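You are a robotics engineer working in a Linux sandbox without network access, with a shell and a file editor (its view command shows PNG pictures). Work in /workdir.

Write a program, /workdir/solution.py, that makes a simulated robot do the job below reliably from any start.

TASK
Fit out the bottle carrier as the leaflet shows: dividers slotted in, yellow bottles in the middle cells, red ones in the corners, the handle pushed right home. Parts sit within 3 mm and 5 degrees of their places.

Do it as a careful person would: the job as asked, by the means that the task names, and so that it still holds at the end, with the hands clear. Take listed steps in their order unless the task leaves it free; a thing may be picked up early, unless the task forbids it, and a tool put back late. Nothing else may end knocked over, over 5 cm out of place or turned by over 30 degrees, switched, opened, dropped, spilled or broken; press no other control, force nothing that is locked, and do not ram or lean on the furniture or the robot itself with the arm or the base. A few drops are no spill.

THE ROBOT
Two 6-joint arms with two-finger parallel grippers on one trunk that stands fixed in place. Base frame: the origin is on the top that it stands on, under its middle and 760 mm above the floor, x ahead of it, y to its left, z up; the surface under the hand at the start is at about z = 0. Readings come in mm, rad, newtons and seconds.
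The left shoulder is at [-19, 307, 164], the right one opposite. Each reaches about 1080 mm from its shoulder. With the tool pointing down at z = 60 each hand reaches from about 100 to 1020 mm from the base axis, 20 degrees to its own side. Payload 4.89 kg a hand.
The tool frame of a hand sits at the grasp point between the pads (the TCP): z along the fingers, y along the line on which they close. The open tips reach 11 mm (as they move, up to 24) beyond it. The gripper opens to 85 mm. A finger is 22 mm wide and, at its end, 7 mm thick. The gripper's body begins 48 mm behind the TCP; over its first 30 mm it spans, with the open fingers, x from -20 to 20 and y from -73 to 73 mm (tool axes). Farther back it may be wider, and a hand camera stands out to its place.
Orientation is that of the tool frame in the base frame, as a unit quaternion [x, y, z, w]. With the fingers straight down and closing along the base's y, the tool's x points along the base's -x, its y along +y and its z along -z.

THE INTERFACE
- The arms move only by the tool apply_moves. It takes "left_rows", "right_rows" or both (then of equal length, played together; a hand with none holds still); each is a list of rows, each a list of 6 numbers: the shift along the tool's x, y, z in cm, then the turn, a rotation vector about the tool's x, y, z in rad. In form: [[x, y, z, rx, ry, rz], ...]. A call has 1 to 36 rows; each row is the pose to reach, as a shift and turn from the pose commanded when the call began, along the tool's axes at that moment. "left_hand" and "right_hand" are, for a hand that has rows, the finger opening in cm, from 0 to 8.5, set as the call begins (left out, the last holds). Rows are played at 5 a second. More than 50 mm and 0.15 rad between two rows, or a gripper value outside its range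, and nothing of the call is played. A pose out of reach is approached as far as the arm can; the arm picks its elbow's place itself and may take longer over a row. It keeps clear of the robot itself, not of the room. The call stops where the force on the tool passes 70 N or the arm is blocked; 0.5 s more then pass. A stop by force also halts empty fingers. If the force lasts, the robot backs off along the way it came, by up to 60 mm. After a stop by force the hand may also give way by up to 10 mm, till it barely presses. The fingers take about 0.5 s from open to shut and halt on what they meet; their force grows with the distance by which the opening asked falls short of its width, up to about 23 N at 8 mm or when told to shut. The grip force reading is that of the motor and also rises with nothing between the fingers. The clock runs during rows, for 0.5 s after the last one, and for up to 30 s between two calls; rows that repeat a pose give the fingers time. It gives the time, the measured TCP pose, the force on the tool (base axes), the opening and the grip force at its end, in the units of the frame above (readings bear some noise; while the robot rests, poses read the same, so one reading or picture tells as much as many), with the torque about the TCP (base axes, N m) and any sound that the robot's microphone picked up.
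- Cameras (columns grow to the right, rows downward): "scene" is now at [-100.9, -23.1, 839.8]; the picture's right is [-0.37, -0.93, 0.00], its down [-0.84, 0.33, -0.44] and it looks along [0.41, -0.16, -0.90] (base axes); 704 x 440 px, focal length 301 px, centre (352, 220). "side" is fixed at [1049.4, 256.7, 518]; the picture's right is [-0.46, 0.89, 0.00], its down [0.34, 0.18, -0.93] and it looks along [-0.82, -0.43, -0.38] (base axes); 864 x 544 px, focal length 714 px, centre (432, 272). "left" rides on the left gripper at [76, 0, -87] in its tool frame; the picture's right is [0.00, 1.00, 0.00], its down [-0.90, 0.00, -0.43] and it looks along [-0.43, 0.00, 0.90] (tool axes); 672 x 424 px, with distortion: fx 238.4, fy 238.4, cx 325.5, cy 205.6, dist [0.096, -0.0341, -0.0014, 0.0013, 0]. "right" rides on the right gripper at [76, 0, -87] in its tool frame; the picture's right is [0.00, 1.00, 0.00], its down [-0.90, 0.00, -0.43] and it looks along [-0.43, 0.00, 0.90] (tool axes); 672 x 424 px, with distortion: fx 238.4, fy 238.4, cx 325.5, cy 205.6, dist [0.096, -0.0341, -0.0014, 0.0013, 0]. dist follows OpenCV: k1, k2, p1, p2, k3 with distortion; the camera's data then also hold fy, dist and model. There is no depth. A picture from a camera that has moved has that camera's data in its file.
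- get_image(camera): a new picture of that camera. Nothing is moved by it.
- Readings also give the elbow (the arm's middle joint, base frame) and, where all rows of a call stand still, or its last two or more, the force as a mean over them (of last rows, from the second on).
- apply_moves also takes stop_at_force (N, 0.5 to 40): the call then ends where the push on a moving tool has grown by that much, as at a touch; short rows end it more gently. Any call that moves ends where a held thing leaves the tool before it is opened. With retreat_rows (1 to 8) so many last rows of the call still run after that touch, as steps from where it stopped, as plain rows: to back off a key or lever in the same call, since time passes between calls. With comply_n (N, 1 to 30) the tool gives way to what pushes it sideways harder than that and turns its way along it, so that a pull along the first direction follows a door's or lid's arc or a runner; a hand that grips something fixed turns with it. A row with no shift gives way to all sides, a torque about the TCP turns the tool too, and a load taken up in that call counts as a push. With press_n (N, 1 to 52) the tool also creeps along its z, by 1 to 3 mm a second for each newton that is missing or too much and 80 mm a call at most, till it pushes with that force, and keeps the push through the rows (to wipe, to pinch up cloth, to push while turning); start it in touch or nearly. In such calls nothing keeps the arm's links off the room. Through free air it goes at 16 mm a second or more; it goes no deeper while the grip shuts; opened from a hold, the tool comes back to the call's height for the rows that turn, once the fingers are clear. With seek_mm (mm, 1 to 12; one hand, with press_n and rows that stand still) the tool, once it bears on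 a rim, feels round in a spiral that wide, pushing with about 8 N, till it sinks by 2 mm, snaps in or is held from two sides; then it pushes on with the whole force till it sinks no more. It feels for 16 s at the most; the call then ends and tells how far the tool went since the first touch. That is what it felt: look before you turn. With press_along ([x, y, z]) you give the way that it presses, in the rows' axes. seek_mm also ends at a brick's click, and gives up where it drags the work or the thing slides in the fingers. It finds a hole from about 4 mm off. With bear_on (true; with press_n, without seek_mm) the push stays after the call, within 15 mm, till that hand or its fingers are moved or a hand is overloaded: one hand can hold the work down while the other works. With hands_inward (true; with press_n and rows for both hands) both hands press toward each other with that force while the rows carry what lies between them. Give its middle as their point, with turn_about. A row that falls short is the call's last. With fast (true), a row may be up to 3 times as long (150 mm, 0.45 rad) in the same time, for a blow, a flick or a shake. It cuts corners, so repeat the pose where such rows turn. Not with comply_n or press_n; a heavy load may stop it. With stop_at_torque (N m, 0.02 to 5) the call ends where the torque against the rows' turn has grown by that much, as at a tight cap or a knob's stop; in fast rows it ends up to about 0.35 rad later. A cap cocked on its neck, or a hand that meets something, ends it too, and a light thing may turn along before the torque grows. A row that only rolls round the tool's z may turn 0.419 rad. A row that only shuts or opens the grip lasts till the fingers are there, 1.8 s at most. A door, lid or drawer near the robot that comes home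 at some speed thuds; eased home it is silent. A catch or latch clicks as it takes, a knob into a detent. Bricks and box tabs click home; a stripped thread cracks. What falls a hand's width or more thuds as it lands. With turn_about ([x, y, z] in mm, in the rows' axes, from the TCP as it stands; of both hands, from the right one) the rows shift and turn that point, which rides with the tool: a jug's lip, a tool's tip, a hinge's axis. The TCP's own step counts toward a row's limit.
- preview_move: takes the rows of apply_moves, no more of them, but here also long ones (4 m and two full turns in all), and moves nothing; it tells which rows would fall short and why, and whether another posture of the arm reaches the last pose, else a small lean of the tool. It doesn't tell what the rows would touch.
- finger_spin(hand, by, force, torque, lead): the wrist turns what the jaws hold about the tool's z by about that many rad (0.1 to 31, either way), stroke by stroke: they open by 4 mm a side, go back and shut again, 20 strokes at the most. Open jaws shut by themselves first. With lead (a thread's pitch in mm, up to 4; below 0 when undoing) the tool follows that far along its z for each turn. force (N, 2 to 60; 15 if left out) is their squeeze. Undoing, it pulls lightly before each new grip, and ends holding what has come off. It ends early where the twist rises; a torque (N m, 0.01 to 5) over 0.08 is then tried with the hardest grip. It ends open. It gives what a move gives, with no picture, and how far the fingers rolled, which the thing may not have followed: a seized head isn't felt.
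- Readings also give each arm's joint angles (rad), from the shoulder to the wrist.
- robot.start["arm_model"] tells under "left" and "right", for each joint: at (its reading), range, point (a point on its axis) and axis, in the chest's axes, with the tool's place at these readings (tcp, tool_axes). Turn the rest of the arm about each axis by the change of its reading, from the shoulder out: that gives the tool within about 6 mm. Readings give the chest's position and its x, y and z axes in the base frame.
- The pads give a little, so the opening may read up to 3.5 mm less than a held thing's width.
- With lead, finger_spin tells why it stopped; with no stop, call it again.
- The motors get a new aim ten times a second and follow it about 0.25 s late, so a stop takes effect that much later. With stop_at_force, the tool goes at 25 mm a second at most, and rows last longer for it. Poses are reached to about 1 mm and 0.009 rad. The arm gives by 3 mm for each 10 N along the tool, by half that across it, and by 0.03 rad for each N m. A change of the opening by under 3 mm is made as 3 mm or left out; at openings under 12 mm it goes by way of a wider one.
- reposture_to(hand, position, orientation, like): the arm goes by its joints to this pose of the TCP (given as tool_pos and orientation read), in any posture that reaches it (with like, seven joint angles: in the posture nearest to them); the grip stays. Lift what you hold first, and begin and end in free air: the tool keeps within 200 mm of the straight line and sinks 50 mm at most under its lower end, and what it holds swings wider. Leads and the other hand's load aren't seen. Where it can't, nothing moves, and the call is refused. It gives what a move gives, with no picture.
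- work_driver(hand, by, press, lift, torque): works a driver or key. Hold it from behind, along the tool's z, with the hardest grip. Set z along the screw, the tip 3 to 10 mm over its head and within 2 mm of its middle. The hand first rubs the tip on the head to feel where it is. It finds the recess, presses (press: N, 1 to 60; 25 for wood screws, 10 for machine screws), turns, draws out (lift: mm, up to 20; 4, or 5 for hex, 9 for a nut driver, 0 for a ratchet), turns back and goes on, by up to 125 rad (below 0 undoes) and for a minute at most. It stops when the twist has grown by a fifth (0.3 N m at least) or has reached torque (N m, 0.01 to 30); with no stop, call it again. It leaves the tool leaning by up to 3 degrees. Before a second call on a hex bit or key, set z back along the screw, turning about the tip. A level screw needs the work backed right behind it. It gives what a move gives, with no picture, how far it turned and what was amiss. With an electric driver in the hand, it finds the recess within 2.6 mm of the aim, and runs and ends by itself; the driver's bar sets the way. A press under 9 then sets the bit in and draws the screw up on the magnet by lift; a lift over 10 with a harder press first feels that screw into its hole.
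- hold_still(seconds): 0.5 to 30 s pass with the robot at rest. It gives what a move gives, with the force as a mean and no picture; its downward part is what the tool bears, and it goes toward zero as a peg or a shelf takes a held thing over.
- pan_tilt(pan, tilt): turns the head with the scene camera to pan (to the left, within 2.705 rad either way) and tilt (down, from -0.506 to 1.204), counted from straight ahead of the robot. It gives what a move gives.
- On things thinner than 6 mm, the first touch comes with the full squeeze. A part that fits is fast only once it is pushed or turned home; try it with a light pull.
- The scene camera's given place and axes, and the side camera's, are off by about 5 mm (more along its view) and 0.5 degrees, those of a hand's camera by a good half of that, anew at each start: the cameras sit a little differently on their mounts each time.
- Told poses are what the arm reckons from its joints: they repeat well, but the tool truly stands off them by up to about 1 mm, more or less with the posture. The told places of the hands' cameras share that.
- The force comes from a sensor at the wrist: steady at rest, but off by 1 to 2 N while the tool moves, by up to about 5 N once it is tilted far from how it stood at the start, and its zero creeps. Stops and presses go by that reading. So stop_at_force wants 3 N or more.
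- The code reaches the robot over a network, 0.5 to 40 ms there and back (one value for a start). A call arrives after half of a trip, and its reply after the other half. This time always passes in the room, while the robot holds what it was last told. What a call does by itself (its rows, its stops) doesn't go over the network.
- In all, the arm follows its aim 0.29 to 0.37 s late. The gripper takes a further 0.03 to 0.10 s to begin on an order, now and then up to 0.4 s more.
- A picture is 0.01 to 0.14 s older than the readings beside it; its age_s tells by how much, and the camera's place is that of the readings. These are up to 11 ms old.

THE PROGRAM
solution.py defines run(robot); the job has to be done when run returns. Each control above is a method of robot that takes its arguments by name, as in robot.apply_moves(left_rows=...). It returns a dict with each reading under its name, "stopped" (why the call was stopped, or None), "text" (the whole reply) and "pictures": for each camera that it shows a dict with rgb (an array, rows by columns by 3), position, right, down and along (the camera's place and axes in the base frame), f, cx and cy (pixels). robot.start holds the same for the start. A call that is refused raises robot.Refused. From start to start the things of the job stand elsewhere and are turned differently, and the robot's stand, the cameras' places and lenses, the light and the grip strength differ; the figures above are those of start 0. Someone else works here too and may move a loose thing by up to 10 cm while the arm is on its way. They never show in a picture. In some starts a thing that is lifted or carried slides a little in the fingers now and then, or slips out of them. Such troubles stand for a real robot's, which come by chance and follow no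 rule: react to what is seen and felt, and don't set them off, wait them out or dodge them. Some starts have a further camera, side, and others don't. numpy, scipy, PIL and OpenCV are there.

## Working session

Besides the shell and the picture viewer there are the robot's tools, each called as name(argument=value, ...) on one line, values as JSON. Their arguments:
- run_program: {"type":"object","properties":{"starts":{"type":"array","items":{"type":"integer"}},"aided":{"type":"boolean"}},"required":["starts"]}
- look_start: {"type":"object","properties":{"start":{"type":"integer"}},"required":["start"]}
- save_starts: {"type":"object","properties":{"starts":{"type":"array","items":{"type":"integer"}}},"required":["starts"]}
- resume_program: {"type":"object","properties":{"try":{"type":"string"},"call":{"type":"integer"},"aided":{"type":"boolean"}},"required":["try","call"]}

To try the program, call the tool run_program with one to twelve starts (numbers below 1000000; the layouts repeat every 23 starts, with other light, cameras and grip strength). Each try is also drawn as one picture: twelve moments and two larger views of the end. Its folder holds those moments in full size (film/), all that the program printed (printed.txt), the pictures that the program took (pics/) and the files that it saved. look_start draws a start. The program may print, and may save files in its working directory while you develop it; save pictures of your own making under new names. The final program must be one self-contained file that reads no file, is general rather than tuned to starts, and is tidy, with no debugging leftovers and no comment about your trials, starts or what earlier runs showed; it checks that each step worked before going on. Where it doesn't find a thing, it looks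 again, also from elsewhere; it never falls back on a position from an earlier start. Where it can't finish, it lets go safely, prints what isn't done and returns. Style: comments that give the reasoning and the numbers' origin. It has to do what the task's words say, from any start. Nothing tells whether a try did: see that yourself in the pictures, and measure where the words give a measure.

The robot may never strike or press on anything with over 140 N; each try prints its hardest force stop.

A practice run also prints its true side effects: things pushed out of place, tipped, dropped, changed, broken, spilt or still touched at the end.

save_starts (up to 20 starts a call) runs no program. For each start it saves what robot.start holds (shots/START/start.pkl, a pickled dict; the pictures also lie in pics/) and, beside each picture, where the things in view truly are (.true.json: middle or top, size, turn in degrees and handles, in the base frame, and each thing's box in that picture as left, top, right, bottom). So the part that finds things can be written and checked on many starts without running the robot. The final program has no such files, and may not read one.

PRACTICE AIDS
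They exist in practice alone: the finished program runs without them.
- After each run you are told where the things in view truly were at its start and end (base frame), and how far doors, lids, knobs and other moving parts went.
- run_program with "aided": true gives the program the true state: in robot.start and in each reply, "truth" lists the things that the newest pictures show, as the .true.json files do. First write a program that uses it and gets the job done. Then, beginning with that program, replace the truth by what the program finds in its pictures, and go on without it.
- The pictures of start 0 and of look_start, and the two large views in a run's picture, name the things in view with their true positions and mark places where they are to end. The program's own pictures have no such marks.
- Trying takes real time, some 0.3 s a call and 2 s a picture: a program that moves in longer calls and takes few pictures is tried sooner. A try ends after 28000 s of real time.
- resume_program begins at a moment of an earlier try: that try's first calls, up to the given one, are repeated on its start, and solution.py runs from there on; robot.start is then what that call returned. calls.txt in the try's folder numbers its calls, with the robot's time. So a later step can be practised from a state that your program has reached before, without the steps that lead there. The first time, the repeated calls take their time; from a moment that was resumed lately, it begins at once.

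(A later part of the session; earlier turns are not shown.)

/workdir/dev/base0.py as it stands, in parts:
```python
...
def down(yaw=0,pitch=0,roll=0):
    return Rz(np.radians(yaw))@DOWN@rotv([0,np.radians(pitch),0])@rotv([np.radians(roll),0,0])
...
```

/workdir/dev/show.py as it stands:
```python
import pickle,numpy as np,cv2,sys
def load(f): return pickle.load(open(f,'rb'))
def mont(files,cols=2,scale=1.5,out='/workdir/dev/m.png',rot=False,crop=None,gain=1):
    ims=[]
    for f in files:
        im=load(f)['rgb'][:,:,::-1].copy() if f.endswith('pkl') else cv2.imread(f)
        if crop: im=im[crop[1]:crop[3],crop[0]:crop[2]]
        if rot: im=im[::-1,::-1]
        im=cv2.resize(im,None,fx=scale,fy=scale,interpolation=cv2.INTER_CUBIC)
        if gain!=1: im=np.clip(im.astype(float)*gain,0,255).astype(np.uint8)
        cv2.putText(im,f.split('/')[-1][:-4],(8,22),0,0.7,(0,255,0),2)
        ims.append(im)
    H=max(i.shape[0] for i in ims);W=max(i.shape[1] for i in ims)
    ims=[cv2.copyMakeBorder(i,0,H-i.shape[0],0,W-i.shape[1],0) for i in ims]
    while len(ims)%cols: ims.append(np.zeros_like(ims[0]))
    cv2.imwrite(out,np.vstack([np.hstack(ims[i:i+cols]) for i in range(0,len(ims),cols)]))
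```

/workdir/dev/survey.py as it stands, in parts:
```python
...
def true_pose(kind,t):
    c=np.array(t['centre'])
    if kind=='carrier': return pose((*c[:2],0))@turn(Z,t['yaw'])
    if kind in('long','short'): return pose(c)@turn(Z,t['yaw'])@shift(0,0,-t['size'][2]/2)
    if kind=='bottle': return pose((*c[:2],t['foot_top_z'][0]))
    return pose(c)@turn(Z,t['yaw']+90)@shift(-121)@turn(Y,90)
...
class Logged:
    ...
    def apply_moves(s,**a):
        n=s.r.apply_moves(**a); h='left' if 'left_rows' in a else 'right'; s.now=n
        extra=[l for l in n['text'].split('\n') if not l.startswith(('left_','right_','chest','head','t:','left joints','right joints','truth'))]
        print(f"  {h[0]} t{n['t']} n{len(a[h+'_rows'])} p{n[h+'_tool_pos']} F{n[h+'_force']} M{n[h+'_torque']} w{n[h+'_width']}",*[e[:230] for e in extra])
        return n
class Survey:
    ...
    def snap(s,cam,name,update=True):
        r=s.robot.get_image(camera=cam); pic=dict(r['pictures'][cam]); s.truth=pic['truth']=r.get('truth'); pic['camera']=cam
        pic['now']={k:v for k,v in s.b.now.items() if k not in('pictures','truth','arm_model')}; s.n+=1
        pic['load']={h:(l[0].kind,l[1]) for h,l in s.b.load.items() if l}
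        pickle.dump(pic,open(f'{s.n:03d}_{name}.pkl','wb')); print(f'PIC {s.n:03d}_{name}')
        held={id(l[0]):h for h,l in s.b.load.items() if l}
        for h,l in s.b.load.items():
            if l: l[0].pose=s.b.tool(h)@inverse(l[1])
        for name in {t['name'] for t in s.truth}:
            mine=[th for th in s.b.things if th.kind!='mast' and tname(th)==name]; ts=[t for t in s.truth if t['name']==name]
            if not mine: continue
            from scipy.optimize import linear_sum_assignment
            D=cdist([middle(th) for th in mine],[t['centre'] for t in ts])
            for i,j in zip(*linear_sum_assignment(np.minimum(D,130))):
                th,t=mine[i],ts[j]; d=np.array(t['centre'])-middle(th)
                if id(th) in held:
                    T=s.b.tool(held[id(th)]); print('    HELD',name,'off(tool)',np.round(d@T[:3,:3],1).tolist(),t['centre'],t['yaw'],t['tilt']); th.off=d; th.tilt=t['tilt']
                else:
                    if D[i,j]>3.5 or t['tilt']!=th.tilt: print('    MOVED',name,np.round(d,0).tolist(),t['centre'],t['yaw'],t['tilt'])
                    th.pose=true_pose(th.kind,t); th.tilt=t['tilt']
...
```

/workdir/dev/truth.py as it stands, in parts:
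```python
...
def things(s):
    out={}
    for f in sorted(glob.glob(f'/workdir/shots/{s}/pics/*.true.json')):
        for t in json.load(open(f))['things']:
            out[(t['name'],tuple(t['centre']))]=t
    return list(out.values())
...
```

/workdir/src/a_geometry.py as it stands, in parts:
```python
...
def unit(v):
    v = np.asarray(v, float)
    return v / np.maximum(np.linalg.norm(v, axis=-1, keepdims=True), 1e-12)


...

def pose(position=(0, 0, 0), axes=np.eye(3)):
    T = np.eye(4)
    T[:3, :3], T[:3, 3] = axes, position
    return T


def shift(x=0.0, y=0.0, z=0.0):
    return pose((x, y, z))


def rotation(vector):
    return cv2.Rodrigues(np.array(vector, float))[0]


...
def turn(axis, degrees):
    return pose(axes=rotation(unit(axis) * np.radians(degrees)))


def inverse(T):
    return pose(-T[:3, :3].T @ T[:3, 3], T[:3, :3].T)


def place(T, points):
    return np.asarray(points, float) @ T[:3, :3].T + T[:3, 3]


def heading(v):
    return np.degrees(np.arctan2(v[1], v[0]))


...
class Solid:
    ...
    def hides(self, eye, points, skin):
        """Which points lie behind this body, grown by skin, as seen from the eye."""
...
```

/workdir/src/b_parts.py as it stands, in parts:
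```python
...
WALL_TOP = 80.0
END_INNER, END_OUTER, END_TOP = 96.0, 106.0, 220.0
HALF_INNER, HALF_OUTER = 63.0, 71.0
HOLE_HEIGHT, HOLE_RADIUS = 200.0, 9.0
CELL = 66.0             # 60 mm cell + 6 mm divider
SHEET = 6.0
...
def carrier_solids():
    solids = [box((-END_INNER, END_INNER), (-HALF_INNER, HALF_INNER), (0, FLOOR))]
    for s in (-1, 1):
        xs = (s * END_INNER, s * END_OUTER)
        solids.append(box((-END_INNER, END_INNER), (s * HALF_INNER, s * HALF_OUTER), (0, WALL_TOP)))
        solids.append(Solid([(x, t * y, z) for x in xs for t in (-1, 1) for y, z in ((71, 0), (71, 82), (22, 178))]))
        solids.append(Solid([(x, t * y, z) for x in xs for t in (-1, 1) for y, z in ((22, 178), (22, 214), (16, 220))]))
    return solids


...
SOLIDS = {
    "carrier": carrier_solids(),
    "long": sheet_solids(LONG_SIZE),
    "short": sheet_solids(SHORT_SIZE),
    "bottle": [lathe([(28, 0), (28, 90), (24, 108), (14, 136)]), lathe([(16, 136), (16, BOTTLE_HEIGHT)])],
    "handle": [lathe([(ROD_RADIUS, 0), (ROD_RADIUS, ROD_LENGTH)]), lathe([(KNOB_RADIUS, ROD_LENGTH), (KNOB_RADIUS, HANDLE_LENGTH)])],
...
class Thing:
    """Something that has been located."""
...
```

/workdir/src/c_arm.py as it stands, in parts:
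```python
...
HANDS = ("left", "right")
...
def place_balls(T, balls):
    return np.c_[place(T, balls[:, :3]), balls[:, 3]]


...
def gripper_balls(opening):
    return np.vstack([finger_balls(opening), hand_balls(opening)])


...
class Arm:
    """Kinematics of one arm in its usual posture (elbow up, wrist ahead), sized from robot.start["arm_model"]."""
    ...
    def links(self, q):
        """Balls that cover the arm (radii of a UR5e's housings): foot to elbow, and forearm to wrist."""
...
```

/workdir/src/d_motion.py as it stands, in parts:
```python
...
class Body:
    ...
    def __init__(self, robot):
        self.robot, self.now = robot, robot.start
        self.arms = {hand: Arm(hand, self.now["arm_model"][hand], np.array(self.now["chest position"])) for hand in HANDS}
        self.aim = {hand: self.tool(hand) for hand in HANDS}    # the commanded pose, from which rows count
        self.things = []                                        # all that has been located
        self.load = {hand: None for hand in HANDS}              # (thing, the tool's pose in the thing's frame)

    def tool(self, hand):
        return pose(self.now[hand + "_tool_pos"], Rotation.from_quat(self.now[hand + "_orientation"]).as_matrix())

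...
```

```bash
cd /workdir; f=runs/014_start8/printed.txt; sed -n '/t305.4/,/h_shut/p' $f | cut -c1-260 | grep -v "MOVED small\|MOVED.*divider"; echo; grep -B8 -A8 "t59.6" $f | cut -c1-260;  grep -h HELD $f | sed 's/HELD//; s/small //; s/off(tool)//' | awk '{printf "%s;", $0} END {print ""}' | sed 's/  */ /g; s/ \[[-0-9., ]*\] [-0-9.]* \([0-9]*\);/ t\1;/g'
```

```text
  r t305.4 n9 p[257.4, 48.8, 171.7] F[-0.9, 0.8, -3.0] M[-0.1, -0.14, 0.01] w26.8 stopped in row 9 (right hand): the force on the tool changed by as much as was asked; the commanded pose now lies on the row's line, as far along as the tool got
PIC 079_b_in
    HELD small red bottle off(tool) [-1.6, -0.7, 0.2] [257.0, 47.0, 91.0] -147.0 0
  r t306.9 n3 p[257.4, 48.8, 171.7] F[-1.1, 0.7, -0.2] M[-0.13, -0.13, 0.0] w46.0
  r t308.7 n6 p[257.4, 48.7, 216.4] F[-0.7, 1.3, -0.9] M[-0.2, -0.06, -0.02] w46.0
PIC 080_b_off
CHOSE bottle [ 9.3 11.1  9.9]
  r t314.1 n23 p[196.9, -393.7, 246.6] F[0.1, 0.3, -0.4] M[-0.01, 0.0, 0.07] w52.0
PIC 081_b_pre
  r t315.5 n4 p[196.9, -393.7, 216.2] F[-0.8, -0.6, -0.3] M[0.09, -0.15, 0.1] w52.0
  r t318.0 n4 p[196.8, -393.9, 177.0] F[-0.8, -0.7, 0.1] M[0.14, -0.16, 0.1] w52.0
  r t319.4 n3 p[196.9, -393.8, 177.3] F[-0.4, 0.5, 0.4] M[0.03, -0.19, 0.12] w26.5
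PIC 082_b_shut
    HELD small red bottle off(tool) [-0.3, -0.2, 0.2] [197.0, -394.0, 97.0] 160.0 0
  r t321.3 n6 p[196.6, -394.4, 211.8] F[-1.2, 0.0, -4.6] M[0.01, -0.19, 0.13] w26.5
PIC 083_b_lift
    HELD small red bottle off(tool) [-0.5, 0.9, 0.6] [196.0, -394.0, 131.0] 161.0 0
  r t329.0 n35 p[190.7, 44.5, 401.4] F[0.0, 0.8, -4.9] M[-0.19, 0.02, -0.01] w26.5
PIC 084_b_hover
    HELD small red bottle off(tool) [14.7, -0.8, 12.4] [195.0, 63.0, 318.0] -4.0 17
  r t332.1 n12 p[188.1, 26.0, 280.2] F[1.2, 0.1, -4.1] M[-0.31, -0.16, -0.11] w26.8
PIC 085_b_low
    MOVED bottle carrier [-23.0, 82.0, 0.0] [202.0, 65.0, 110.0] -117.0 0
    MOVED carrier handle [13.0, 50.0, -0.0] [176.0, 320.0, 31.0] 173.0 90
    HELD small red bottle off(tool) [38.0, -1.6, 10.5] [197.0, 63.0, 210.0] -3.0 39
LOST bottle
PIC 086_b_lost
    HELD small red bottle off(tool) [38.0, -1.6, 10.5] [197.0, 63.0, 210.0] -3.0 39
PIC 087_b_lostS
PIC 088_b_lostD
  r t333.8 n5 p[187.7, 26.0, 330.5] F[-0.2, 0.9, -1.1] M[-0.07, -0.02, -0.03] w85.2
PIC 089_b_lost2
CHOSE handle [-26.7   9.9 -26.2]
  r t338.9 n22 p[400.1, -287.1, 729.5] F[1.5, -0.3, -0.3] M[0.13, 0.03, -0.13] w85.2
  l t345.2 n28 p[171.5, 282.3, 113.3] F[-1.4, 0.7, -0.3] M[-0.05, -0.14, -0.01] w40.0
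PIC 090_h_pre
  l t346.7 n4 p[171.6, 281.0, 83.0] F[-1.4, 0.6, 0.4] M[-0.09, -0.19, -0.01] w40.0
  l t349.1 n4 p[172.0, 281.4, 47.5] F[-2.2, 0.9, 0.9] M[-0.06, -0.13, -0.01] w39.5 stopped in row 4 (left hand): the force on the tool changed by as much as was asked; the commanded pose now lies on the row's line, as far along as the tool got
  l t350.5 n3 p[172.1, 281.3, 47.6] F[-0.5, 0.3, -0.2] M[-0.05, -0.2, -0.19] w15.5
PIC 091_h_shut

CHOSE long [12.  16.8 13.4]
  l t52.5 n11 p[389.7, 256.1, 158.1] F[0.5, 0.2, 0.0] M[-0.01, 0.08, 0.0] w35.2
PIC 011_long_pre
  l t53.9 n4 p[389.7, 256.1, 128.3] F[0.7, 0.1, 0.2] M[0.0, 0.11, 0.02] w35.2
  l t56.4 n4 p[389.4, 256.3, 88.6] F[-0.1, 0.2, -0.5] M[-0.02, -0.01, 0.0] w35.2
  l t57.8 n3 p[389.4, 256.4, 88.6] F[0.4, 0.3, -0.5] M[-0.02, -0.01, 0.01] w6.0
PIC 012_long_shut
    HELD long divider off(tool) [-0.2, -0.6, -0.5] [389.0, 268.0, 52.0] -91.0 0
  l t59.6 n6 p[389.6, 255.9, 123.5] F[0.5, -0.3, -0.5] M[0.05, 0.09, -0.01] w0.0 stopped in row 6 (left hand): the held thing left the tool; the commanded pose is now the measured one
PIC 013_long_lift
    HELD long divider off(tool) [-5.2, -0.8, 34.2] [389.0, 266.0, 52.0] -91.0 1
LOST long
PIC 014_long_lost
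    HELD long divider off(tool) [-5.2, -0.8, 34.2] [389.0, 266.0, 52.0] -91.0 1
PIC 015_long_lostS
    MOVED long divider [0.0, -2.0, -35.0] [390.0, 266.0, 52.0] -91.0 0
PIC 016_long_lostD
 long divider [-0.2, -0.6, -0.5] t0; long divider [-5.2, -0.8, 34.2] t1; long divider [-5.2, -0.8, 34.2] t1; long divider [0.2, 0.2, -0.1] t0; long divider [-0.2, 0.4, 0.1] t1; long divider [0.0, -0.4, 0.6] t0; long divider [-0.3, 0.1, -0.1] t0; long divider [-0.4, -0.2, -0.0] t0; short divider [0.5, -0.1, -0.1] t0; short divider [-0.2, -0.2, -0.1] t0; short divider [0.5, -0.0, -0.5] t0; short divider [0.4, 0.1, -0.3] t0; short divider [0.2, 0.3, -0.3] t0; short divider [0.2, 0.3, 0.3] t0; short divider [0.0, 0.2, -0.0] t0; short divider [-2.8, 0.1, 2.9] t1; short divider [-2.7, 0.1, 4.0] t1; short divider [-2.0, 0.2, 3.4] t1; yellow bottle [-0.4, 0.1, 0.5] t0; yellow bottle [0.6, 0.1, 1.4] t0; yellow bottle [-0.1, 0.1, 1.5] t0; yellow bottle [-0.0, -0.1, 0.9] t0; yellow bottle [-0.1, 0.1, 0.8] t0; yellow bottle [-0.0, 0.4, 0.3] t0; yellow bottle [-0.0, 0.6, 0.8] t1; yellow bottle [-0.5, -0.2, 1.6] t0; yellow bottle [-0.3, -0.3, 1.7] t0; yellow bottle [-0.6, -0.1, 1.6] t0; red bottle [1.2, -0.3, 0.5] t0; red bottle [0.6, 0.0, 1.1] t0; red bottle [0.3, 0.4, 1.1] t1; red bottle [0.5, 0.0, 1.1] t0; red bottle [-1.2, 0.3, 6.6] t0; red bottle [0.3, 0.2, 0.2] t0; red bottle [-0.5, 0.2, 0.4] t0; red bottle [0.0, 0.6, 1.1] t0; red bottle [-0.6, 0.4, 0.4] t0; red bottle [-0.8, 0.7, 0.3] t0; red bottle [-0.1, -0.2, 0.3] t0; red bottle [-11.7, 0.1, 33.1] t0; red bottle [-11.7, 0.1, 33.1] t0; red bottle [-1.4, 0.0, -0.2] t0; red bottle [-1.1, -0.3, 0.6] t0; red bottle [-1.3, -1.0, 0.4] t0; red bottle [-2.1, -0.8, 0.5] t0; red bottle [-1.6, -0.7, 0.2] t0; red bottle [-0.3, -0.2, 0.2] t0; red bottle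 [-0.5, 0.9, 0.6] t0; red bottle [14.7, -0.8, 12.4] t17; red bottle [38.0, -1.6, 10.5] t39; red bottle [38.0, -1.6, 10.5] t39; carrier handle [0.3, -10.8, 3.4] t95; carrier handle [0.3, -10.6, 3.5] t94; carrier handle [5.5, -10.9, 8.4] t91; carrier handle [5.5, -10.9, 8.4] t91; carrier handle [5.3, -10.4, 8.3] t90; carrier handle [5.4, -10.6, 7.8] t73;
```

```bash
cd /workdir; for s in 0 2 7; do f=runs/014_start$s/printed.txt; echo == $s; grep -h HELD $f | sed 's/HELD//; s/small //; s/off(tool)//; s/ divider//; s/ bottle//; s/carrier //' | awk '{printf "%s;", $0} END {print ""}' | sed 's/  */ /g; s/ \[[-0-9., ]*\] [-0-9.]* \([0-9]*\);/ t\1;/g; s/, /,/g'; done; sed -n '/CHOSE long/,/long_off/p' runs/014_start0/printed.txt | cut -c1-140
```

```text
== 0
 long [0.3,1.1,-0.5] t0; long [0.1,0.9,-0.6] t0; long [0.6,0.4,-0.3] t0; long [-0.8,0.1,3.8] t2; long [-0.8,-0.0,3.3] t1; short [-0.9,0.3,0.6] t0; short [-1.0,-0.7,1.0] t0; short [-0.8,-0.1,0.6] t0; short [10.0,0.4,-17.5] t3; short [14.7,-0.7,-27.6] t4; short [-0.3,0.2,-0.6] t0; short [-0.5,-0.5,-0.9] t0; short [-0.1,0.2,-0.3] t1; short [0.1,-0.2,-1.0] t1; short [-0.7,-0.3,-1.7] t1; yellow [0.6,0.2,0.5] t0; yellow [0.9,0.2,1.5] t0; yellow [0.6,-0.4,4.2] t0; yellow [0.9,0.2,3.6] t0; yellow [0.8,-0.6,7.6] t0; yellow [0.1,-0.1,1.9] t0; yellow [0.5,-0.6,1.8] t0; yellow [-0.9,0.0,1.4] t0; yellow [-0.3,-0.3,1.1] t0; yellow [0.4,0.3,0.9] t0; red [-0.3,-0.3,0.3] t0; red [0.1,-0.4,0.9] t0; red [-0.4,-0.5,0.8] t0; red [0.3,-0.2,1.0] t0; red [0.7,-0.3,0.3] t0; red [-0.1,0.2,0.6] t0; red [-0.6,0.2,1.1] t0; red [6.5,0.1,3.5] t7; red [6.0,-0.3,2.8] t6; red [3.1,0.7,2.1] t4; red [-0.1,0.1,0.3] t0; red [-0.1,-0.1,1.2] t0; red [0.9,-0.6,2.5] t3; red [1.3,-0.7,1.7] t3; red [-0.4,-0.3,2.1] t2; red [0.1,0.6,0.4] t0; red [0.3,1.1,1.0] t0; red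 [2.0,0.4,1.6] t3; red [1.1,-0.4,1.6] t3; red [-0.0,-0.2,1.4] t2; handle [1.1,-2.6,0.0] t89; handle [1.0,-2.6,0.1] t88; handle [1.0,-2.6,0.1] t88; handle [1.0,-2.6,0.1] t88; handle [0.9,-1.8,-0.3] t89; handle [0.9,-2.3,-1.1] t100;
== 2
 long [0.1,-0.4,-0.6] t0; long [0.1,-0.1,-0.3] t0; long [0.1,0.4,-0.2] t0; long [0.0,-0.7,-0.4] t0; long [0.2,-0.4,-0.5] t0; short [0.8,-0.1,0.5] t0; short [-0.1,-0.4,-0.0] t0; short [-0.0,0.1,0.0] t0; short [0.5,0.2,0.2] t0; short [-0.0,0.3,0.0] t0; short [0.2,-0.2,0.4] t0; short [0.9,-0.0,0.9] t0; short [1.0,-0.1,0.6] t0; short [1.1,0.5,0.4] t0; short [2.7,0.3,0.2] t3; yellow [-0.9,0.2,-0.5] t0; yellow [-0.8,0.1,-0.1] t0; yellow [0.8,-0.3,0.6] t1; yellow [-1.3,-0.7,2.8] t1; yellow [-1.2,-0.6,3.2] t1; yellow [-0.2,0.1,0.0] t0; yellow [0.4,0.2,0.8] t0; yellow [-0.3,0.0,2.8] t0; yellow [0.3,0.5,2.7] t0; yellow [0.1,0.5,2.6] t0; red [0.2,-0.3,-0.0] t0; red [0.2,-0.2,0.9] t0; red [-0.7,0.3,0.6] t1; red [-0.1,0.3,0.6] t0; red [-0.0,-0.2,0.1] t0; red [0.1,-0.1,0.5] t0; red [0.1,0.6,0.5] t0; red [1.5,0.2,1.8] t1; red [1.3,0.5,1.5] t2; red [1.0,0.4,1.1] t1; red [0.2,0.3,0.3] t0; red [-0.2,-0.3,0.5] t0; red [-0.1,-0.5,1.1] t0; red [-0.5,-0.4,1.2] t0; red [0.0,-0.9,0.7] t0; red [-0.3,-0.1,0.2] t0; red [-0.8,0.4,0.0] t1; red [1.7,-0.6,1.2] t2; red [1.2,-0.2,2.2] t1; red [0.3,-0.8,1.6] t1; handle [0.3,-1.6,1.2] t90; handle [0.2,-1.6,0.6] t90; handle [0.2,-1.6,1.4] t90; handle [0.2,-1.6,1.4] t90; handle [0.5,-1.5,0.7] t90; handle [-54.6,-24.5,92.5] t99;
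== 7
 long [0.1,-0.2,-0.3] t0; long [-0.4,0.2,-0.3] t0; long [0.2,0.3,-0.4] t0; long [-0.3,0.2,0.1] t0; long [0.3,-0.3,-0.6] t0; short [-0.0,-0.2,-0.0] t0; short [-0.2,-0.1,-0.1] t0; short [-0.6,0.6,0.3] t0; short [-0.5,0.3,-0.1] t0; short [0.2,0.3,0.1] t0; short [-0.2,0.1,0.1] t0; short [0.3,-0.2,0.9] t0; short [-0.2,-0.3,0.4] t0; short [0.2,-0.5,0.4] t0; short [-0.0,0.5,0.4] t0; yellow [-0.1,0.2,0.5] t0; yellow [-0.6,0.9,0.6] t0; yellow [-0.7,0.5,1.4] t0; yellow [-0.4,0.5,1.5] t0; yellow [0.1,-0.2,1.0] t0; yellow [-0.3,1.3,0.3] t0; yellow [-0.6,0.7,0.8] t0; yellow [-0.6,0.1,1.5] t0; yellow [-0.4,0.3,1.2] t1; yellow [0.8,-0.5,1.0] t0; red [0.0,0.9,0.0] t0; red [-0.0,0.8,0.5] t0; red [-1.4,0.9,-0.2] t0; red [-1.5,0.8,-0.1] t0; red [-0.4,1.3,0.1] t0; red [-0.1,0.7,0.9] t0; red [0.6,0.3,1.8] t0; red [-0.7,0.6,1.1] t0; red [-1.0,0.8,1.6] t0; red [-0.3,1.3,0.9] t0; red [-0.1,1.4,0.6] t0; red [0.1,0.6,0.7] t0; red [-0.1,-1.0,2.0] t0; red [-0.2,-1.1,1.7] t0; red [-0.5,-1.9,0.9] t0; red [-0.7,1.2,0.3] t0; red [-0.6,0.7,0.7] t0; red [-1.4,-1.1,1.3] t0; red [-1.2,-0.9,0.5] t0; red [-1.6,-1.2,0.5] t0; handle [-0.6,-0.4,-0.7] t90; handle [-0.7,-0.4,-1.1] t90; handle [-0.5,0.1,-0.8] t90; handle [-0.5,0.1,-0.8] t90; handle [-0.2,-0.1,-0.0] t90;
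CHOSE long [12.  18.5 13.4]
  l t51.2 n11 p[392.5, 150.4, 159.3] F[-0.1, 0.1, 0.2] M[-0.03, -0.03, 0.02] w35.3
PIC 011_long_pre
  l t52.6 n4 p[391.8, 150.5, 129.2] F[0.2, 0.0, 0.9] M[-0.01, 0.03, 0.02] w35.3
  l t55.0 n4 p[392.1, 150.9, 88.4] F[-0.1, -0.3, 0.3] M[0.03, -0.03, 0.01] w35.3
  l t56.4 n3 p[392.0, 150.9, 88.5] F[-0.4, 0.2, 0.5] M[-0.03, 0.05, -0.03] w5.9
PIC 012_long_shut
    HELD long divider off(tool) [0.3, 1.1, -0.5] [393.0, 163.0, 52.0] -90.0 0
  l t58.2 n6 p[392.2, 151.1, 123.4] F[-0.3, -0.1, -0.4] M[-0.01, -0.05, 0.0] w5.9
PIC 013_long_lift
    HELD long divider off(tool) [0.1, 0.9, -0.6] [393.0, 163.0, 87.0] -90.0 0
  l t63.4 n22 p[227.8, -128.0, 311.6] F[0.1, -0.3, 0.1] M[0.02, 0.0, 0.02] w5.9
PIC 014_long_hover
    HELD long divider off(tool) [0.6, 0.4, -0.3] [224.0, -116.0, 275.0] -70.0 0
  l t66.4 n12 p[228.8, -127.9, 166.9] F[0.2, -0.2, -0.3] M[0.0, 0.02, 0.01] w5.9
PIC 015_long_low
    HELD long divider off(tool) [-0.8, 0.1, 3.8] [225.0, -117.0, 126.0] -70.0 2
  l t69.4 n14 p[225.0, -128.4, 159.4] F[0.2, -0.4, 1.5] M[0.07, 0.01, 0.06] w5.9 stopped in row 11 (left hand): the force on the tool change
PIC 016_long_in
    HELD long divider off(tool) [-0.8, -0.0, 3.3] [225.0, -117.0, 119.0] -90.0 1
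  l t70.8 n3 p[225.0, -128.4, 159.4] F[0.0, 0.2, 0.9] M[-0.05, -0.01, 0.02] w16.1
  l t72.6 n6 p[224.9, -129.0, 203.9] F[0.1, -0.3, -0.1] M[0.04, 0.0, 0.01] w16.1
PIC 017_long_off
```

```bash
cd /workdir; python -c "
import sys; sys.path.insert(0,'dev')
from show import *
import glob
f=sorted(glob.glob('runs/014_start8/08[1-9]*.pkl'))
mont([f[i] for i in (0,2,3,4,6,7)],3,0.8)
for x in f[2:5]: d=load(x); print(d['now']['right_joint angles'],[t['name'][-9:] for t in d['truth']])
"; grep -B3 -A1 "b_hover" runs/014_start0/printed.txt | grep -v PIC | cut -c1-120
```

```text
[-0.017, -0.759, 0.0, 2.391, 1.36, 2.025, -1.0] ['g divider', 't divider', 't divider', 'er handle', 'ed bottle', 'ow bottle', 'ed bottle', 'ed bottle', 'ow bottle', 'ed bottle', 'tle board', 'r leaflet', 'e carrier']
[0.913, -0.347, 0.0, 1.918, 2.061, 1.379, 2.794] ['g divider', 't divider', 't divider', 'er handle', 'ed bottle', 'ow bottle', 'ed bottle', 'ed bottle', 'ow bottle', 'ed bottle', 'e carrier']
[0.888, -0.349, 0.0, 2.231, 2.367, 1.372, 2.772] ['g divider', 't divider', 't divider', 'er handle', 'ed bottle', 'ow bottle', 'ed bottle', 'ed bottle', 'ow bottle', 'ed bottle', 'e carrier', 'der board', 'tle board']
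    HELD small yellow bottle off(tool) [0.9, 0.2, 1.5] [222.0, -299.0, 130.0] -90.0 0
  r t139.3 n16 p[256.9, -118.6, 401.2] F[-0.1, -0.4, -3.9] M[0.07, 0.0, -0.01] w26.7
    HELD small yellow bottle off(tool) [0.6, -0.4, 4.2] [257.0, -119.0, 317.0] -45.0 0
--
    HELD small yellow bottle off(tool) [0.5, -0.6, 1.8] [316.0, -475.0, 130.0] -90.0 0
  r t166.1 n20 p[190.2, -116.1, 400.6] F[0.4, 0.6, -4.4] M[-0.09, 0.08, -0.01] w26.7
    HELD small yellow bottle off(tool) [-0.9, 0.0, 1.4] [190.0, -116.0, 319.0] -30.0 0
--
    HELD small red bottle off(tool) [0.1, -0.4, 0.9] [317.0, -297.0, 131.0] -74.0 0
  r t192.2 n16 p[255.4, -180.1, 400.8] F[0.0, 0.2, -4.6] M[-0.02, 0.03, 0.0] w26.7
    HELD small red bottle off(tool) [-0.4, -0.5, 0.8] [256.0, -180.0, 320.0] -29.0 0
--
    HELD small red bottle off(tool) [-0.6, 0.2, 1.1] [317.0, -387.0, 131.0] -106.0 0
  r t221.5 n31 p[189.2, -178.1, 401.1] F[-0.8, 0.1, -3.4] M[0.07, -0.04, 0.03] w26.7
    HELD small red bottle off(tool) [6.5, 0.1, 3.5] [191.0, -185.0, 320.0] -1.0 7
--
    HELD small red bottle off(tool) [-0.1, -0.1, 1.2] [222.0, -387.0, 131.0] -73.0 0
  r t250.4 n14 p[258.9, -56.7, 401.0] F[0.2, 1.1, -4.7] M[-0.15, 0.02, 0.02] w26.7
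    HELD small red bottle off(tool) [0.9, -0.6, 2.5] [258.0, -55.0, 319.0] -151.0 3
--
    HELD small red bottle off(tool) [0.3, 1.1, 1.0] [208.0, -503.0, 131.0] -31.0 0
  r t282.9 n35 p[193.1, -54.4, 401.8] F[-0.1, 1.0, -4.0] M[-0.18, -0.01, -0.03] w26.7
    HELD small red bottle off(tool) [2.0, 0.4, 1.6] [194.0, -52.0, 321.0] -136.0 3
```

View /workdir/dev/m.png

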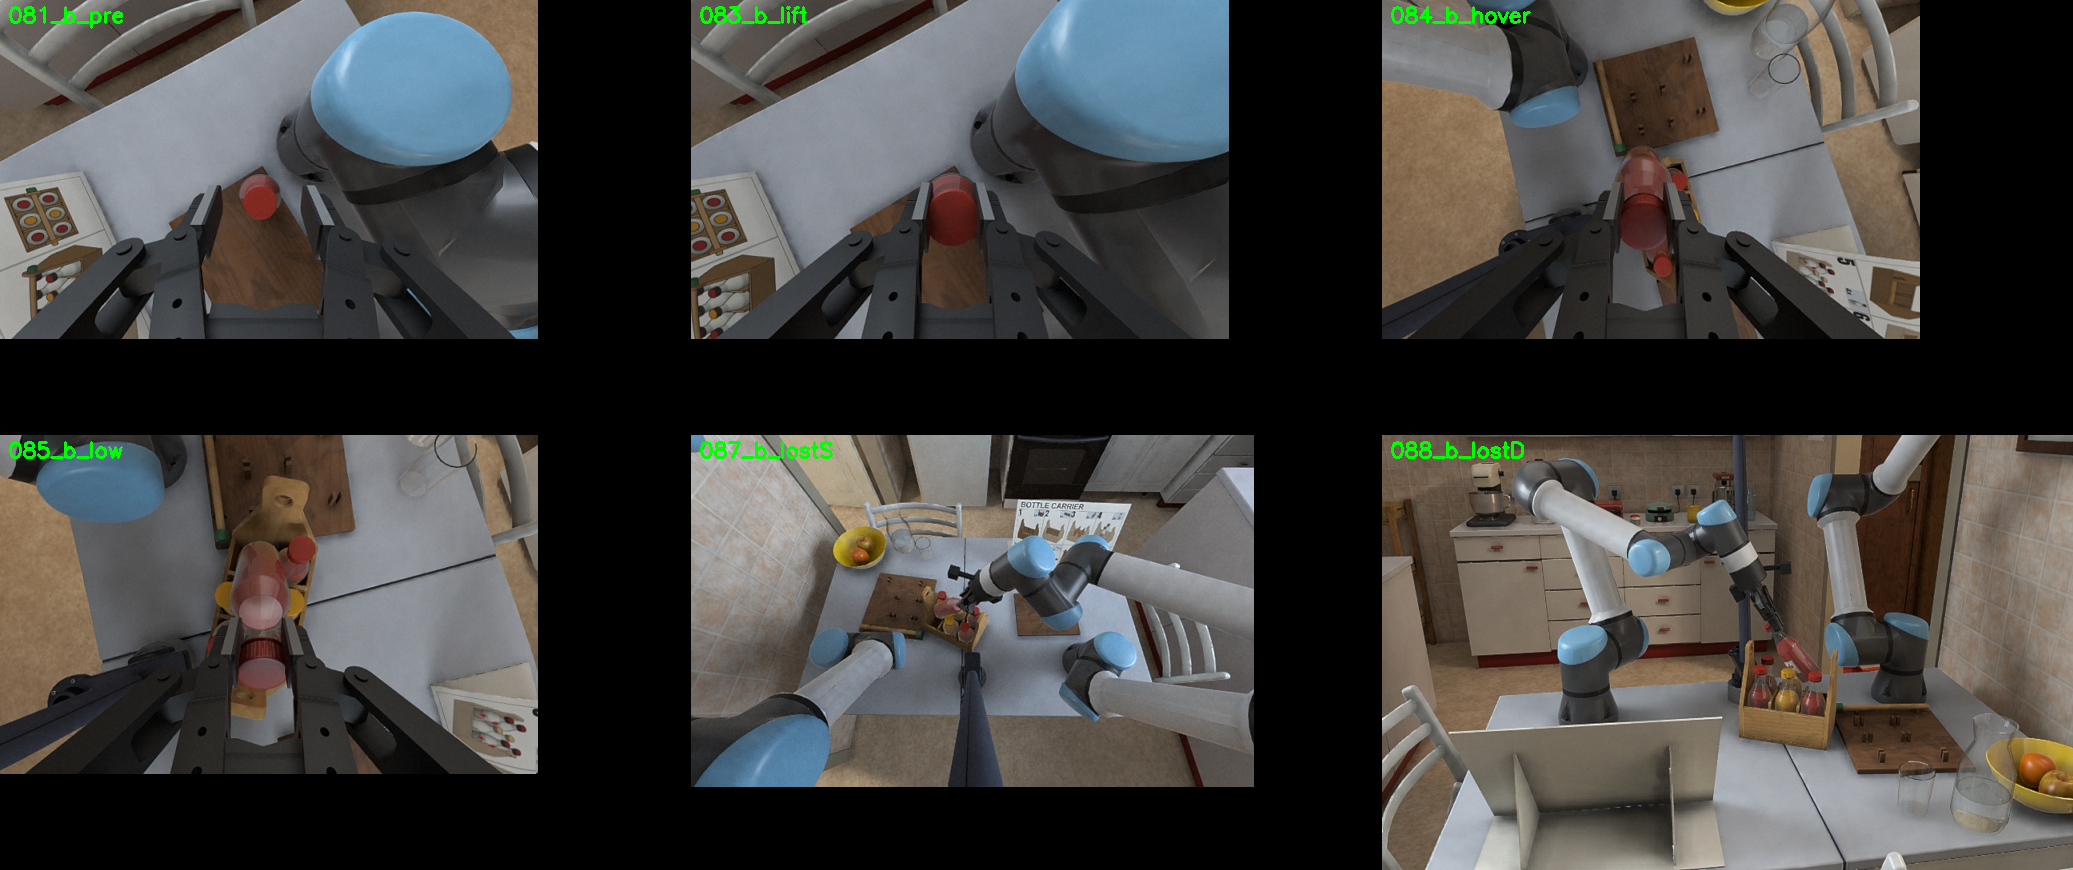

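```bash
cd /workdir
cat > src/e_vision.py <<'E'
# ------------------------------------------------------------------ pictures


def nudge(step):
    """The pose of a small step: a shift in mm and a turn in degrees about x, y and z."""
    return pose(step[:3], rotation(np.radians(step[3:])))


class View:
    """One picture, with the camera's pose and the balls of the robot that may stand in its way."""

    def __init__(self, picture, correction, blockers):
        self.rgb = cv2.GaussianBlur(picture["rgb"].astype(np.float32), (0, 0), 0.6)
        axes = Rotation.from_matrix(np.array([picture["right"], picture["down"], picture["along"]]).T).as_matrix()
        self.told = pose(picture["position"], axes)
        self.pose = self.told @ correction
        self.focal = np.array([picture["f"], picture.get("fy", picture["f"])])
        self.centre = np.array([picture["cx"], picture["cy"]])
        self.distortion = picture.get("dist", np.zeros(5))
        self.blockers = blockers

    def pixels(self, points, camera=None):
        camera = self.pose if camera is None else camera
        local = (points - camera[:3, 3]) @ camera[:3, :3]
        x, y = (local[..., k] / np.maximum(local[..., 2], 1e-3) for k in (0, 1))
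        k1, k2, p1, p2, k3 = self.distortion
        r2 = np.minimum(x * x + y * y, 2.6)     # beyond the picture's corners the polynomial would fold back
        stretch = 1 + r2 * (k1 + r2 * (k2 + r2 * k3))
        x, y = np.clip(x, -9, 9), np.clip(y, -9, 9)
        bent = np.stack([x * stretch + 2 * p1 * x * y + p2 * (r2 + 2 * x * x), y * stretch + p1 * (r2 + 2 * y * y) + 2 * p2 * x * y], -1)
        return bent * self.focal + self.centre

    def framed(self, pixels, margin=3):
        return np.all((pixels > margin) & (pixels < np.array(self.rgb.shape[1::-1]) - 1 - margin), axis=-1)

    def sees(self, points, things):
        """Which points are in the picture and hidden neither by the robot nor by one of the things."""
        seen = self.framed(self.pixels(points))
        eye = self.pose[:3, 3]
        rays, balls = points[seen] - eye, self.blockers[:, :3] - eye
        reach = np.linalg.norm(rays, axis=1)[:, None]
        along = rays @ balls.T / reach
        blocked = (along > 0) & (along < reach) & ((balls ** 2).sum(1) - along ** 2 < self.blockers[:, 3] ** 2)
        seen[seen] = ~blocked.any(1)
        for thing in things:
            back = inverse(thing.pose)
            for solid in SOLIDS[thing.kind]:
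                # Shrunk a little, so that a body does not hide its own edges.
                seen[seen] = ~solid.hides(place(back, eye), place(back, points[seen]), -0.3)
        return seen

    def sample(self, pixels, image=None):
        image = self.rgb if image is None else image
        flat = pixels.reshape(len(pixels), -1, 2).astype(np.float32)
        return cv2.remap(image, flat, None, cv2.INTER_LINEAR, borderMode=cv2.BORDER_REPLICATE).reshape(*pixels.shape[:-1], *image.shape[2:])


# ------------------------------------------------------------------ outlines


def strokes(lines, spacing):
    """Points along straight lines, short of their ends, and the lines' directions there."""
    points, directions = [], []
    for a, b in np.array(lines, float):
        count = max(1, int(np.linalg.norm(b - a) / spacing))
        points.append(a + np.outer((np.arange(count) + 0.5) / count, b - a))
        directions.append(np.tile(unit(b - a), (count, 1)))
    return np.vstack(points), np.vstack(directions)


def chain(corners):
    return list(zip(corners, corners[1:]))


def carrier_outline():
    lines = []
    for s in (-1, 1):
        lines += [((-END_INNER, s * v, WALL_TOP), (END_INNER, s * v, WALL_TOP)) for v in (HALF_INNER, HALF_OUTER)]
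        lines += chain([(-END_OUTER, s * HALF_OUTER, 0), (END_OUTER, s * HALF_OUTER, 0)])
        lines += chain([(s * END_OUTER, -HALF_OUTER, 0), (s * END_OUTER, HALF_OUTER, 0)])
        for u in (END_INNER, END_OUTER):
            lines.append(((s * u, -14, END_TOP), (s * u, 14, END_TOP)))
            for t in (-1, 1):
                lines += chain([(s * u, t * v, z) for v, z in END_SHAPE[u == END_INNER:4]])
    return strokes(lines, 4.0)


class Edges:
    """The edges of a thing as one view should show them, and how sharply the picture changes across each."""

    def __init__(self, view, thing, others, reach):
        points, directions = outline(thing.kind, place(inverse(thing.pose), view.pose[:3, 3]))
        world = place(thing.pose, points)
        at = view.pixels(world)
        run = view.pixels(place(thing.pose, points + directions)) - at
        # An edge that points at the camera has no direction in the picture.
        keep = np.linalg.norm(run, axis=1) * np.linalg.norm(world - view.pose[:3, 3], axis=1) > 0.25 * view.focal[0]
        keep[keep] = view.sees(world[keep], [thing, *others])
        self.view, self.points, self.at, along = view, points[keep], at[keep], unit(run[keep])
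        self.across = along[:, ::-1] * (1, -1)
        self.offsets = np.arange(-reach - 1, reach + 1.01, 0.5)
        self.sharpness = np.zeros((0, len(self.offsets)))
        if keep.any():
            steps = np.r_[self.offsets[0] - 0.5, self.offsets, self.offsets[-1] + 0.5]
            grid = self.at[:, None, None] + steps[:, None, None] * self.across[:, None, None] + np.array([-1.5, 0, 1.5])[:, None] * along[:, None, None]
            colours = view.sample(grid).mean(2)
            # Relative to the local brightness, so that shade matters little; 40 keeps the grain of dark places down.
            self.sharpness = np.linalg.norm(colours[:, 2:] - colours[:, :-2], axis=2) / (np.linalg.norm(colours[:, 1:-1], axis=2).mean(1, keepdims=True) + 40)

    def shifts(self, where, camera=None):
        """How far each edge point moves across its edge when thing and camera are at these poses."""
        return ((self.view.pixels(place(where, self.points), camera) - self.at) * self.across).sum(1)

    def nearest(self, spread):
        """For each point the offset of the clearest edge near it, and that edge's weight from 0 to 1."""
        before, peak, after = self.sharpness[:, :-2], self.sharpness[:, 1:-1], self.sharpness[:, 2:]
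        weight = np.where((peak > before) & (peak >= after), peak ** 2 / (peak ** 2 + CLEAR_EDGE ** 2), 0)
        best = (weight * np.exp(-0.5 * (self.offsets[1:-1] / spread) ** 2)).argmax(1)
        a, b, c, w = (values[np.arange(len(best)), best] for values in (before, peak, after, weight))
        return self.offsets[1:-1][best] + 0.25 * (a - c) / np.minimum(a - 2 * b + c, -1e-9) * (w > 0), w


CLEAR_EDGE = 0.04       # a change of 4 % a pixel is about three times what wood grain and noise give


def slopes(function, count):
    """The derivatives of a function of so many numbers, at zero."""
    zero = function(np.zeros(count))
    return np.array([(function(0.05 * step) - zero) / 0.05 for step in np.eye(count)]).T


def robust_step(slope, offsets, weights, prior, scale):
    """The least-squares step that explains the offsets, with outliers set aside. prior = (value so far, spread)."""
    step = np.zeros(slope.shape[1])
    for narrow in (3, 2, 1.4, 1, 1):
        w = weights / (1 + ((offsets - slope @ step) / (narrow * scale)) ** 2) ** 2
        normal = slope.T @ (w[:, None] * slope) + np.diag(prior[1] ** -2.0)
        step = np.linalg.solve(normal, slope.T @ (w * offsets) - prior[0] / prior[1] ** 2)
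    return step, normal


class Fit:
    """A thing's pose after fitting its outline to pictures; support is the share of the outline that was found."""

    def __init__(self, views, thing, others, ranges, pivot=None, search=True):
        """ranges: how far the thing may be off along and about each axis of the pivot frame (its own if None)."""
        ranges = np.array(ranges, float)
        free = np.flatnonzero(ranges)
        pivot = thing.pose if pivot is None else pivot
        trial = Thing(thing.kind, thing.pose, thing.colour)

        def moved(numbers):
            step = np.zeros(6)
            step[free] = numbers
            return pivot @ nudge(step) @ inverse(pivot) @ thing.pose

        def gather(reach):
            trial.pose = moved(numbers)
            edges = [Edges(view, trial, others, reach) for view in views]
            return edges, slopes(lambda step: np.concatenate([e.shifts(moved(numbers + step)) for e in edges]), len(free))

        numbers = np.zeros(len(free))
        self.pose, self.support, self.count = thing.pose, 0.0, 0
        if search:
            edges, slope = gather(24)
            if len(slope) < 12:
                return
            numbers = best_step(np.vstack([e.sharpness for e in edges]), slope, ranges[free])
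        for spread in (2.5, 1.5, 1.2):
            edges, slope = gather(4)
            if len(slope) < 12:
                return
            offsets, weights = np.hstack([e.nearest(spread) for e in edges])
            step, normal = robust_step(slope, offsets, weights, (numbers, ranges[free] / 3), 0.8)
            numbers = numbers + step
        self.pose, self.count, self.numbers = moved(numbers), len(slope), numbers
        self.support = float(np.mean(weights * (np.abs(offsets - slope @ step) < 0.8)))
        self.spread = np.sqrt(np.diag(np.linalg.inv(normal)))


def best_step(sharpness, slope, ranges):
    """Of all steps within the ranges, the one that lays most of the outline on edges. Coarse to fine."""
    votes = (sharpness ** 2 / (sharpness ** 2 + (2 * CLEAR_EDGE) ** 2)).astype(np.float32)
    votes -= cv2.blur(votes, (25, 1))           # clutter earns nothing
    rows, middle = np.arange(len(votes)), votes.shape[1] // 2
    pixel = 1 / np.maximum(np.sqrt((slope ** 2).mean(0)), 1e-3)     # the step in each number that shifts the outline by a pixel
    centres, extent = np.zeros((1, len(ranges))), ranges
    for coarse in (2.0, 0.7):
        most = int((6000 / len(centres)) ** (1 / len(ranges)))
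        axes = [np.linspace(-r, r, min(most, int(2 * r / (coarse * p)) + 1) | 1) if r > coarse * p else np.zeros(1) for r, p in zip(extent, pixel)]
        steps = (centres[:, None] + np.stack(np.meshgrid(*axes), -1).reshape(-1, len(ranges))).reshape(-1, len(ranges))
        table = cv2.GaussianBlur(votes, (0, 1), coarse)
        table[:, [0, -1]] = 0
        scores = table[rows, np.clip(np.rint(2 * steps @ slope.T).astype(int) + middle, 0, 2 * middle)].mean(1)
        centres = steps[np.argsort(-scores)[:12]]
        extent = np.array([max(a[1] - a[0], coarse * p) if len(a) > 1 else r for a, p, r in zip(axes, pixel, extent)])
    return centres[0]
E
python - <<'E'
s=open('/workdir/src/b_parts.py').read()
s=s.replace("HALF_INNER, HALF_OUTER = 63.0, 71.0\n","HALF_INNER, HALF_OUTER = 63.0, 71.0\nEND_SHAPE = [(71, 0), (71, 82), (22, 178), (22, 212), (14, 220)]    # an end board's half width over its height\n")
s=s.replace("for y, z in ((71, 0), (71, 82), (22, 178))]","for y, z in END_SHAPE[:3]]").replace("for y, z in ((22, 178), (22, 214), (16, 220))]","for y, z in END_SHAPE[2:]]")
open('/workdir/src/b_parts.py','w').write(s)
E
cat > dev/lib.py <<'E'
import glob,pickle,sys,os,time
sys.path.insert(0,'/workdir/dev')
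for _f in sorted(glob.glob('/workdir/src/[a-z]_*.py')): exec(compile(open(_f).read(),_f,'exec'))
_d=pickle.load(open('/workdir/shots/12/start.pkl','rb'))
ARMS={h:Arm(h,_d['arm_model'][h],np.array(_d['chest position'])) for h in HANDS}
def load(f): return pickle.load(open(f,'rb'))
def toolof(p,h): n=p['now']; return pose(n[h+'_tool_pos'],Rotation.from_quat(n[h+'_orientation']).as_matrix())
def blockers(p):
    n=p['now']; cam=np.array(p['position'])
    b=np.vstack([x for h in HANDS for x in (*ARMS[h].links(np.delete(n[h+'_joint angles'],2)),place_balls(toolof(p,h),gripper_balls(n[h+'_width'])))])
    return b[np.linalg.norm(b[:,:3]-cam,axis=1)>b[:,3]+30]
def view(f,corr=np.eye(4)):
    p=load(f) if isinstance(f,str) else f; v=View(p,corr,blockers(p)); v.p=p; v.name=f if isinstance(f,str) else ''; return v
NAMES={'long':'long divider','short':'short divider','handle':'carrier handle','carrier':'bottle carrier'}
def true_pose(kind,t):
    c=np.array(t['centre'])
    if kind=='carrier': return pose((*c[:2],0))@turn(Z,t['yaw'])
    if kind in('long','short'): return pose(c)@turn(Z,t['yaw'])@shift(0,0,-t['size'][2]/2)
    if kind=='bottle': return pose((*c[:2],t['foot_top_z'][0]))
    return pose(c)@turn(Z,t['yaw']+90)@shift(-121)@turn(Y,90)
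def true_things(truth):
    out=[]
    for t in truth:
        kind=next((k for k,v in NAMES.items() if v==t['name']),'bottle' if 'small' in t['name'] else None)
        if kind: th=Thing(kind,true_pose(kind,t),t['name'].split()[1] if kind=='bottle' else None); th.t=t; out.append(th)
    return out
def draw(v,items,scale=2,crop=None,gain=1.3,label=''):
    im=np.clip(cv2.resize(v.p['rgb'][:,:,::-1],None,fx=scale,fy=scale,interpolation=cv2.INTER_CUBIC)*float(gain),0,255).astype(np.uint8)
    for th,others in items:
        e=Edges(v,th,others,3)
        if not len(e.at): continue
        o,w=e.nearest(1.2)
        for a,oo,ww in zip(e.at,o,w):
            c=(0,255,0) if abs(oo)<.8 and ww>.4 else (0,0,255) if ww>.4 else (255,128,0)
            cv2.circle(im,tuple(np.rint(((a+.5)*scale-.5)*16).astype(int)),16,c,-1,cv2.LINE_AA,4)
    if crop: im=im[int(crop[1]*scale):int(crop[3]*scale),int(crop[0]*scale):int(crop[2]*scale)].copy()
    cv2.putText(im,label or os.path.basename(v.name),(8,22),0,.6,(0,255,255),2); return im
def sheet(ims,cols,out='/workdir/dev/m.png'):
    H=max(i.shape[0] for i in ims);W=max(i.shape[1] for i in ims)
    ims=[cv2.copyMakeBorder(i,0,H-i.shape[0],0,W-i.shape[1],0) for i in ims]
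    while len(ims)%cols: ims.append(np.zeros_like(ims[0]))
    cv2.imwrite(out,np.vstack([np.hstack(ims[i:i+cols]) for i in range(0,len(ims),cols)]))
np.set_printoptions(precision=2,suppress=True,linewidth=170)
E
cat >> src/e_vision.py <<'E'


def calibrate(views, carrier, others):
    """The correction of a camera's told mount, and the carrier's pose, from views of the carrier from several sides."""
    # Each view is first fitted by itself, as the mount's error puts the carrier elsewhere in each.
    edges, found, weights = [], [], []
    for view in views:
        rough = Fit([view], carrier, others, (15, 15, 0, 0, 0, 5))
        fit = Fit([view], Thing("carrier", rough.pose), others, (4, 4, 7, 0.8, 0.8, 1.5), search=False)
        if fit.support > 0.35:
            edges.append(Edges(view, Thing("carrier", fit.pose), others, 3))
    if len(edges) < 2:
        return None
    # The task gives the mounts' errors as about 3 mm and 0.3 degrees; the tool stands off its told place by up to 1 mm.
    spreads = np.r_[3, 3, 4, 0.4, 0.4, 0.4, 20, 20, 5, [0.25] * 3 * len(edges)]
    numbers = np.zeros(len(spreads))

    def shifts(n):
        where = carrier.pose @ nudge([n[6], n[7], 0, 0, 0, n[8]])
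        return np.concatenate([e.shifts(where, pose(off) @ e.view.told @ nudge(n[:6])) for e, off in zip(edges, n[9:].reshape(-1, 3))])

    offsets, weights = np.hstack([e.nearest(1.2) for e in edges])
    for scale in (8, 1.5, 0.7):
        slope = slopes(lambda step: shifts(numbers + step), len(numbers))
        numbers += robust_step(slope, offsets - shifts(numbers), weights / 4, (numbers, spreads), scale)[0]
    calibrate.debug=(numbers,np.median(abs(offsets-shifts(numbers))[weights>.5]),edges,offsets-shifts(numbers),weights)
    return nudge(numbers[:6]), carrier.pose @ nudge([numbers[6], numbers[7], 0, 0, 0, numbers[8]])


CARRIER_OUTLINE = carrier_outline()


def outline(kind, eye):
    return CARRIER_OUTLINE
E
cat > dev/t_cal.py <<'E'
from lib import *
ims=[]
for s,y in ((0,-117),(2,-117),(7,-117),(8,-17)):
    for h in 'rl':
        V=[view(f) for f in sorted(glob.glob(f'/workdir/runs/014_start{s}/*cal{h}.pkl'))]
        oth=[t for t in true_things(V[0].p['truth']) if t.kind!='carrier']
        C=Thing('carrier',pose((228,y-4,0))@turn(Z,-88)); t=time.time()
        corr,P=calibrate(V,C,oth); d=calibrate.debug
        print(s,h,d[0][:6],P[:2,3]-(225,y),round(heading(P[:3,0])+90,2),'res',round(d[1],2),d[0][9:],round(time.time()-t,1))
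        for v in V:
            v.pose=v.told@corr
            if (s,h) in((0,'r'),(8,'l')): ims.append(draw(v,[(Thing('carrier',P),oth)],1.7,(130,0,520,330)))
sheet(ims,3)
E
cd dev; python t_cal.py
```

```text
0 r [0.23 0.2  1.37 0.03 0.16 0.02] [0.48 0.73] 0.01 res 0.31 [-0.08 -0.07 -0.02  0.08 -0.01  0.03  0.01  0.08 -0.02] 0.2
0 l [-0.62  0.16 -0.85  0.    0.33  0.09] [0.56 0.73] 0.08 res 0.31 [ 0.02  0.   -0.01 -0.02  0.01  0.01 -0.   -0.02  0.01] 0.2
2 r [-4.43  1.09 -2.35 -0.21 -0.03  0.06] [ 0.75 -0.19] -0.2 res 0.35 [-0.   -0.   -0.01 -0.01 -0.    0.03  0.02  0.   -0.  ] 0.2
2 l [ 0.24  0.67 -0.54  0.13  0.26  0.05] [0.92 0.45] 0.26 res 0.33 [ 0.02  0.04  0.   -0.06 -0.01 -0.03  0.04 -0.02  0.03] 0.2
7 r [ 2.48  1.88  3.32 -0.06  0.05 -0.05] [ 0.6  -0.03] -0.34 res 0.33 [-0.03  0.   -0.01  0.02 -0.02 -0.    0.01  0.02  0.01] 0.2
7 l [-1.53 -1.94  3.31  0.07  0.17  0.06] [ 0.13 -0.94] -0.19 res 0.33 [ 0.07  0.07  0.   -0.14 -0.01 -0.01  0.07 -0.06 -0.01] 0.2
8 r [-0.43  2.21  4.15  0.21  0.   -0.01] [ 0.94 -0.35] -0.02 res 0.32 [-0.02 -0.01 -0.03  0.02 -0.01 -0.    0.01  0.03  0.02] 0.2
8 l [ 1.38 -0.26 -0.59  0.08  0.26  0.03] [0.57 0.49] -0.09 res 0.29 [-0.    0.01  0.02 -0.02 -0.01 -0.01  0.02 -0.   -0.01] 0.2
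```

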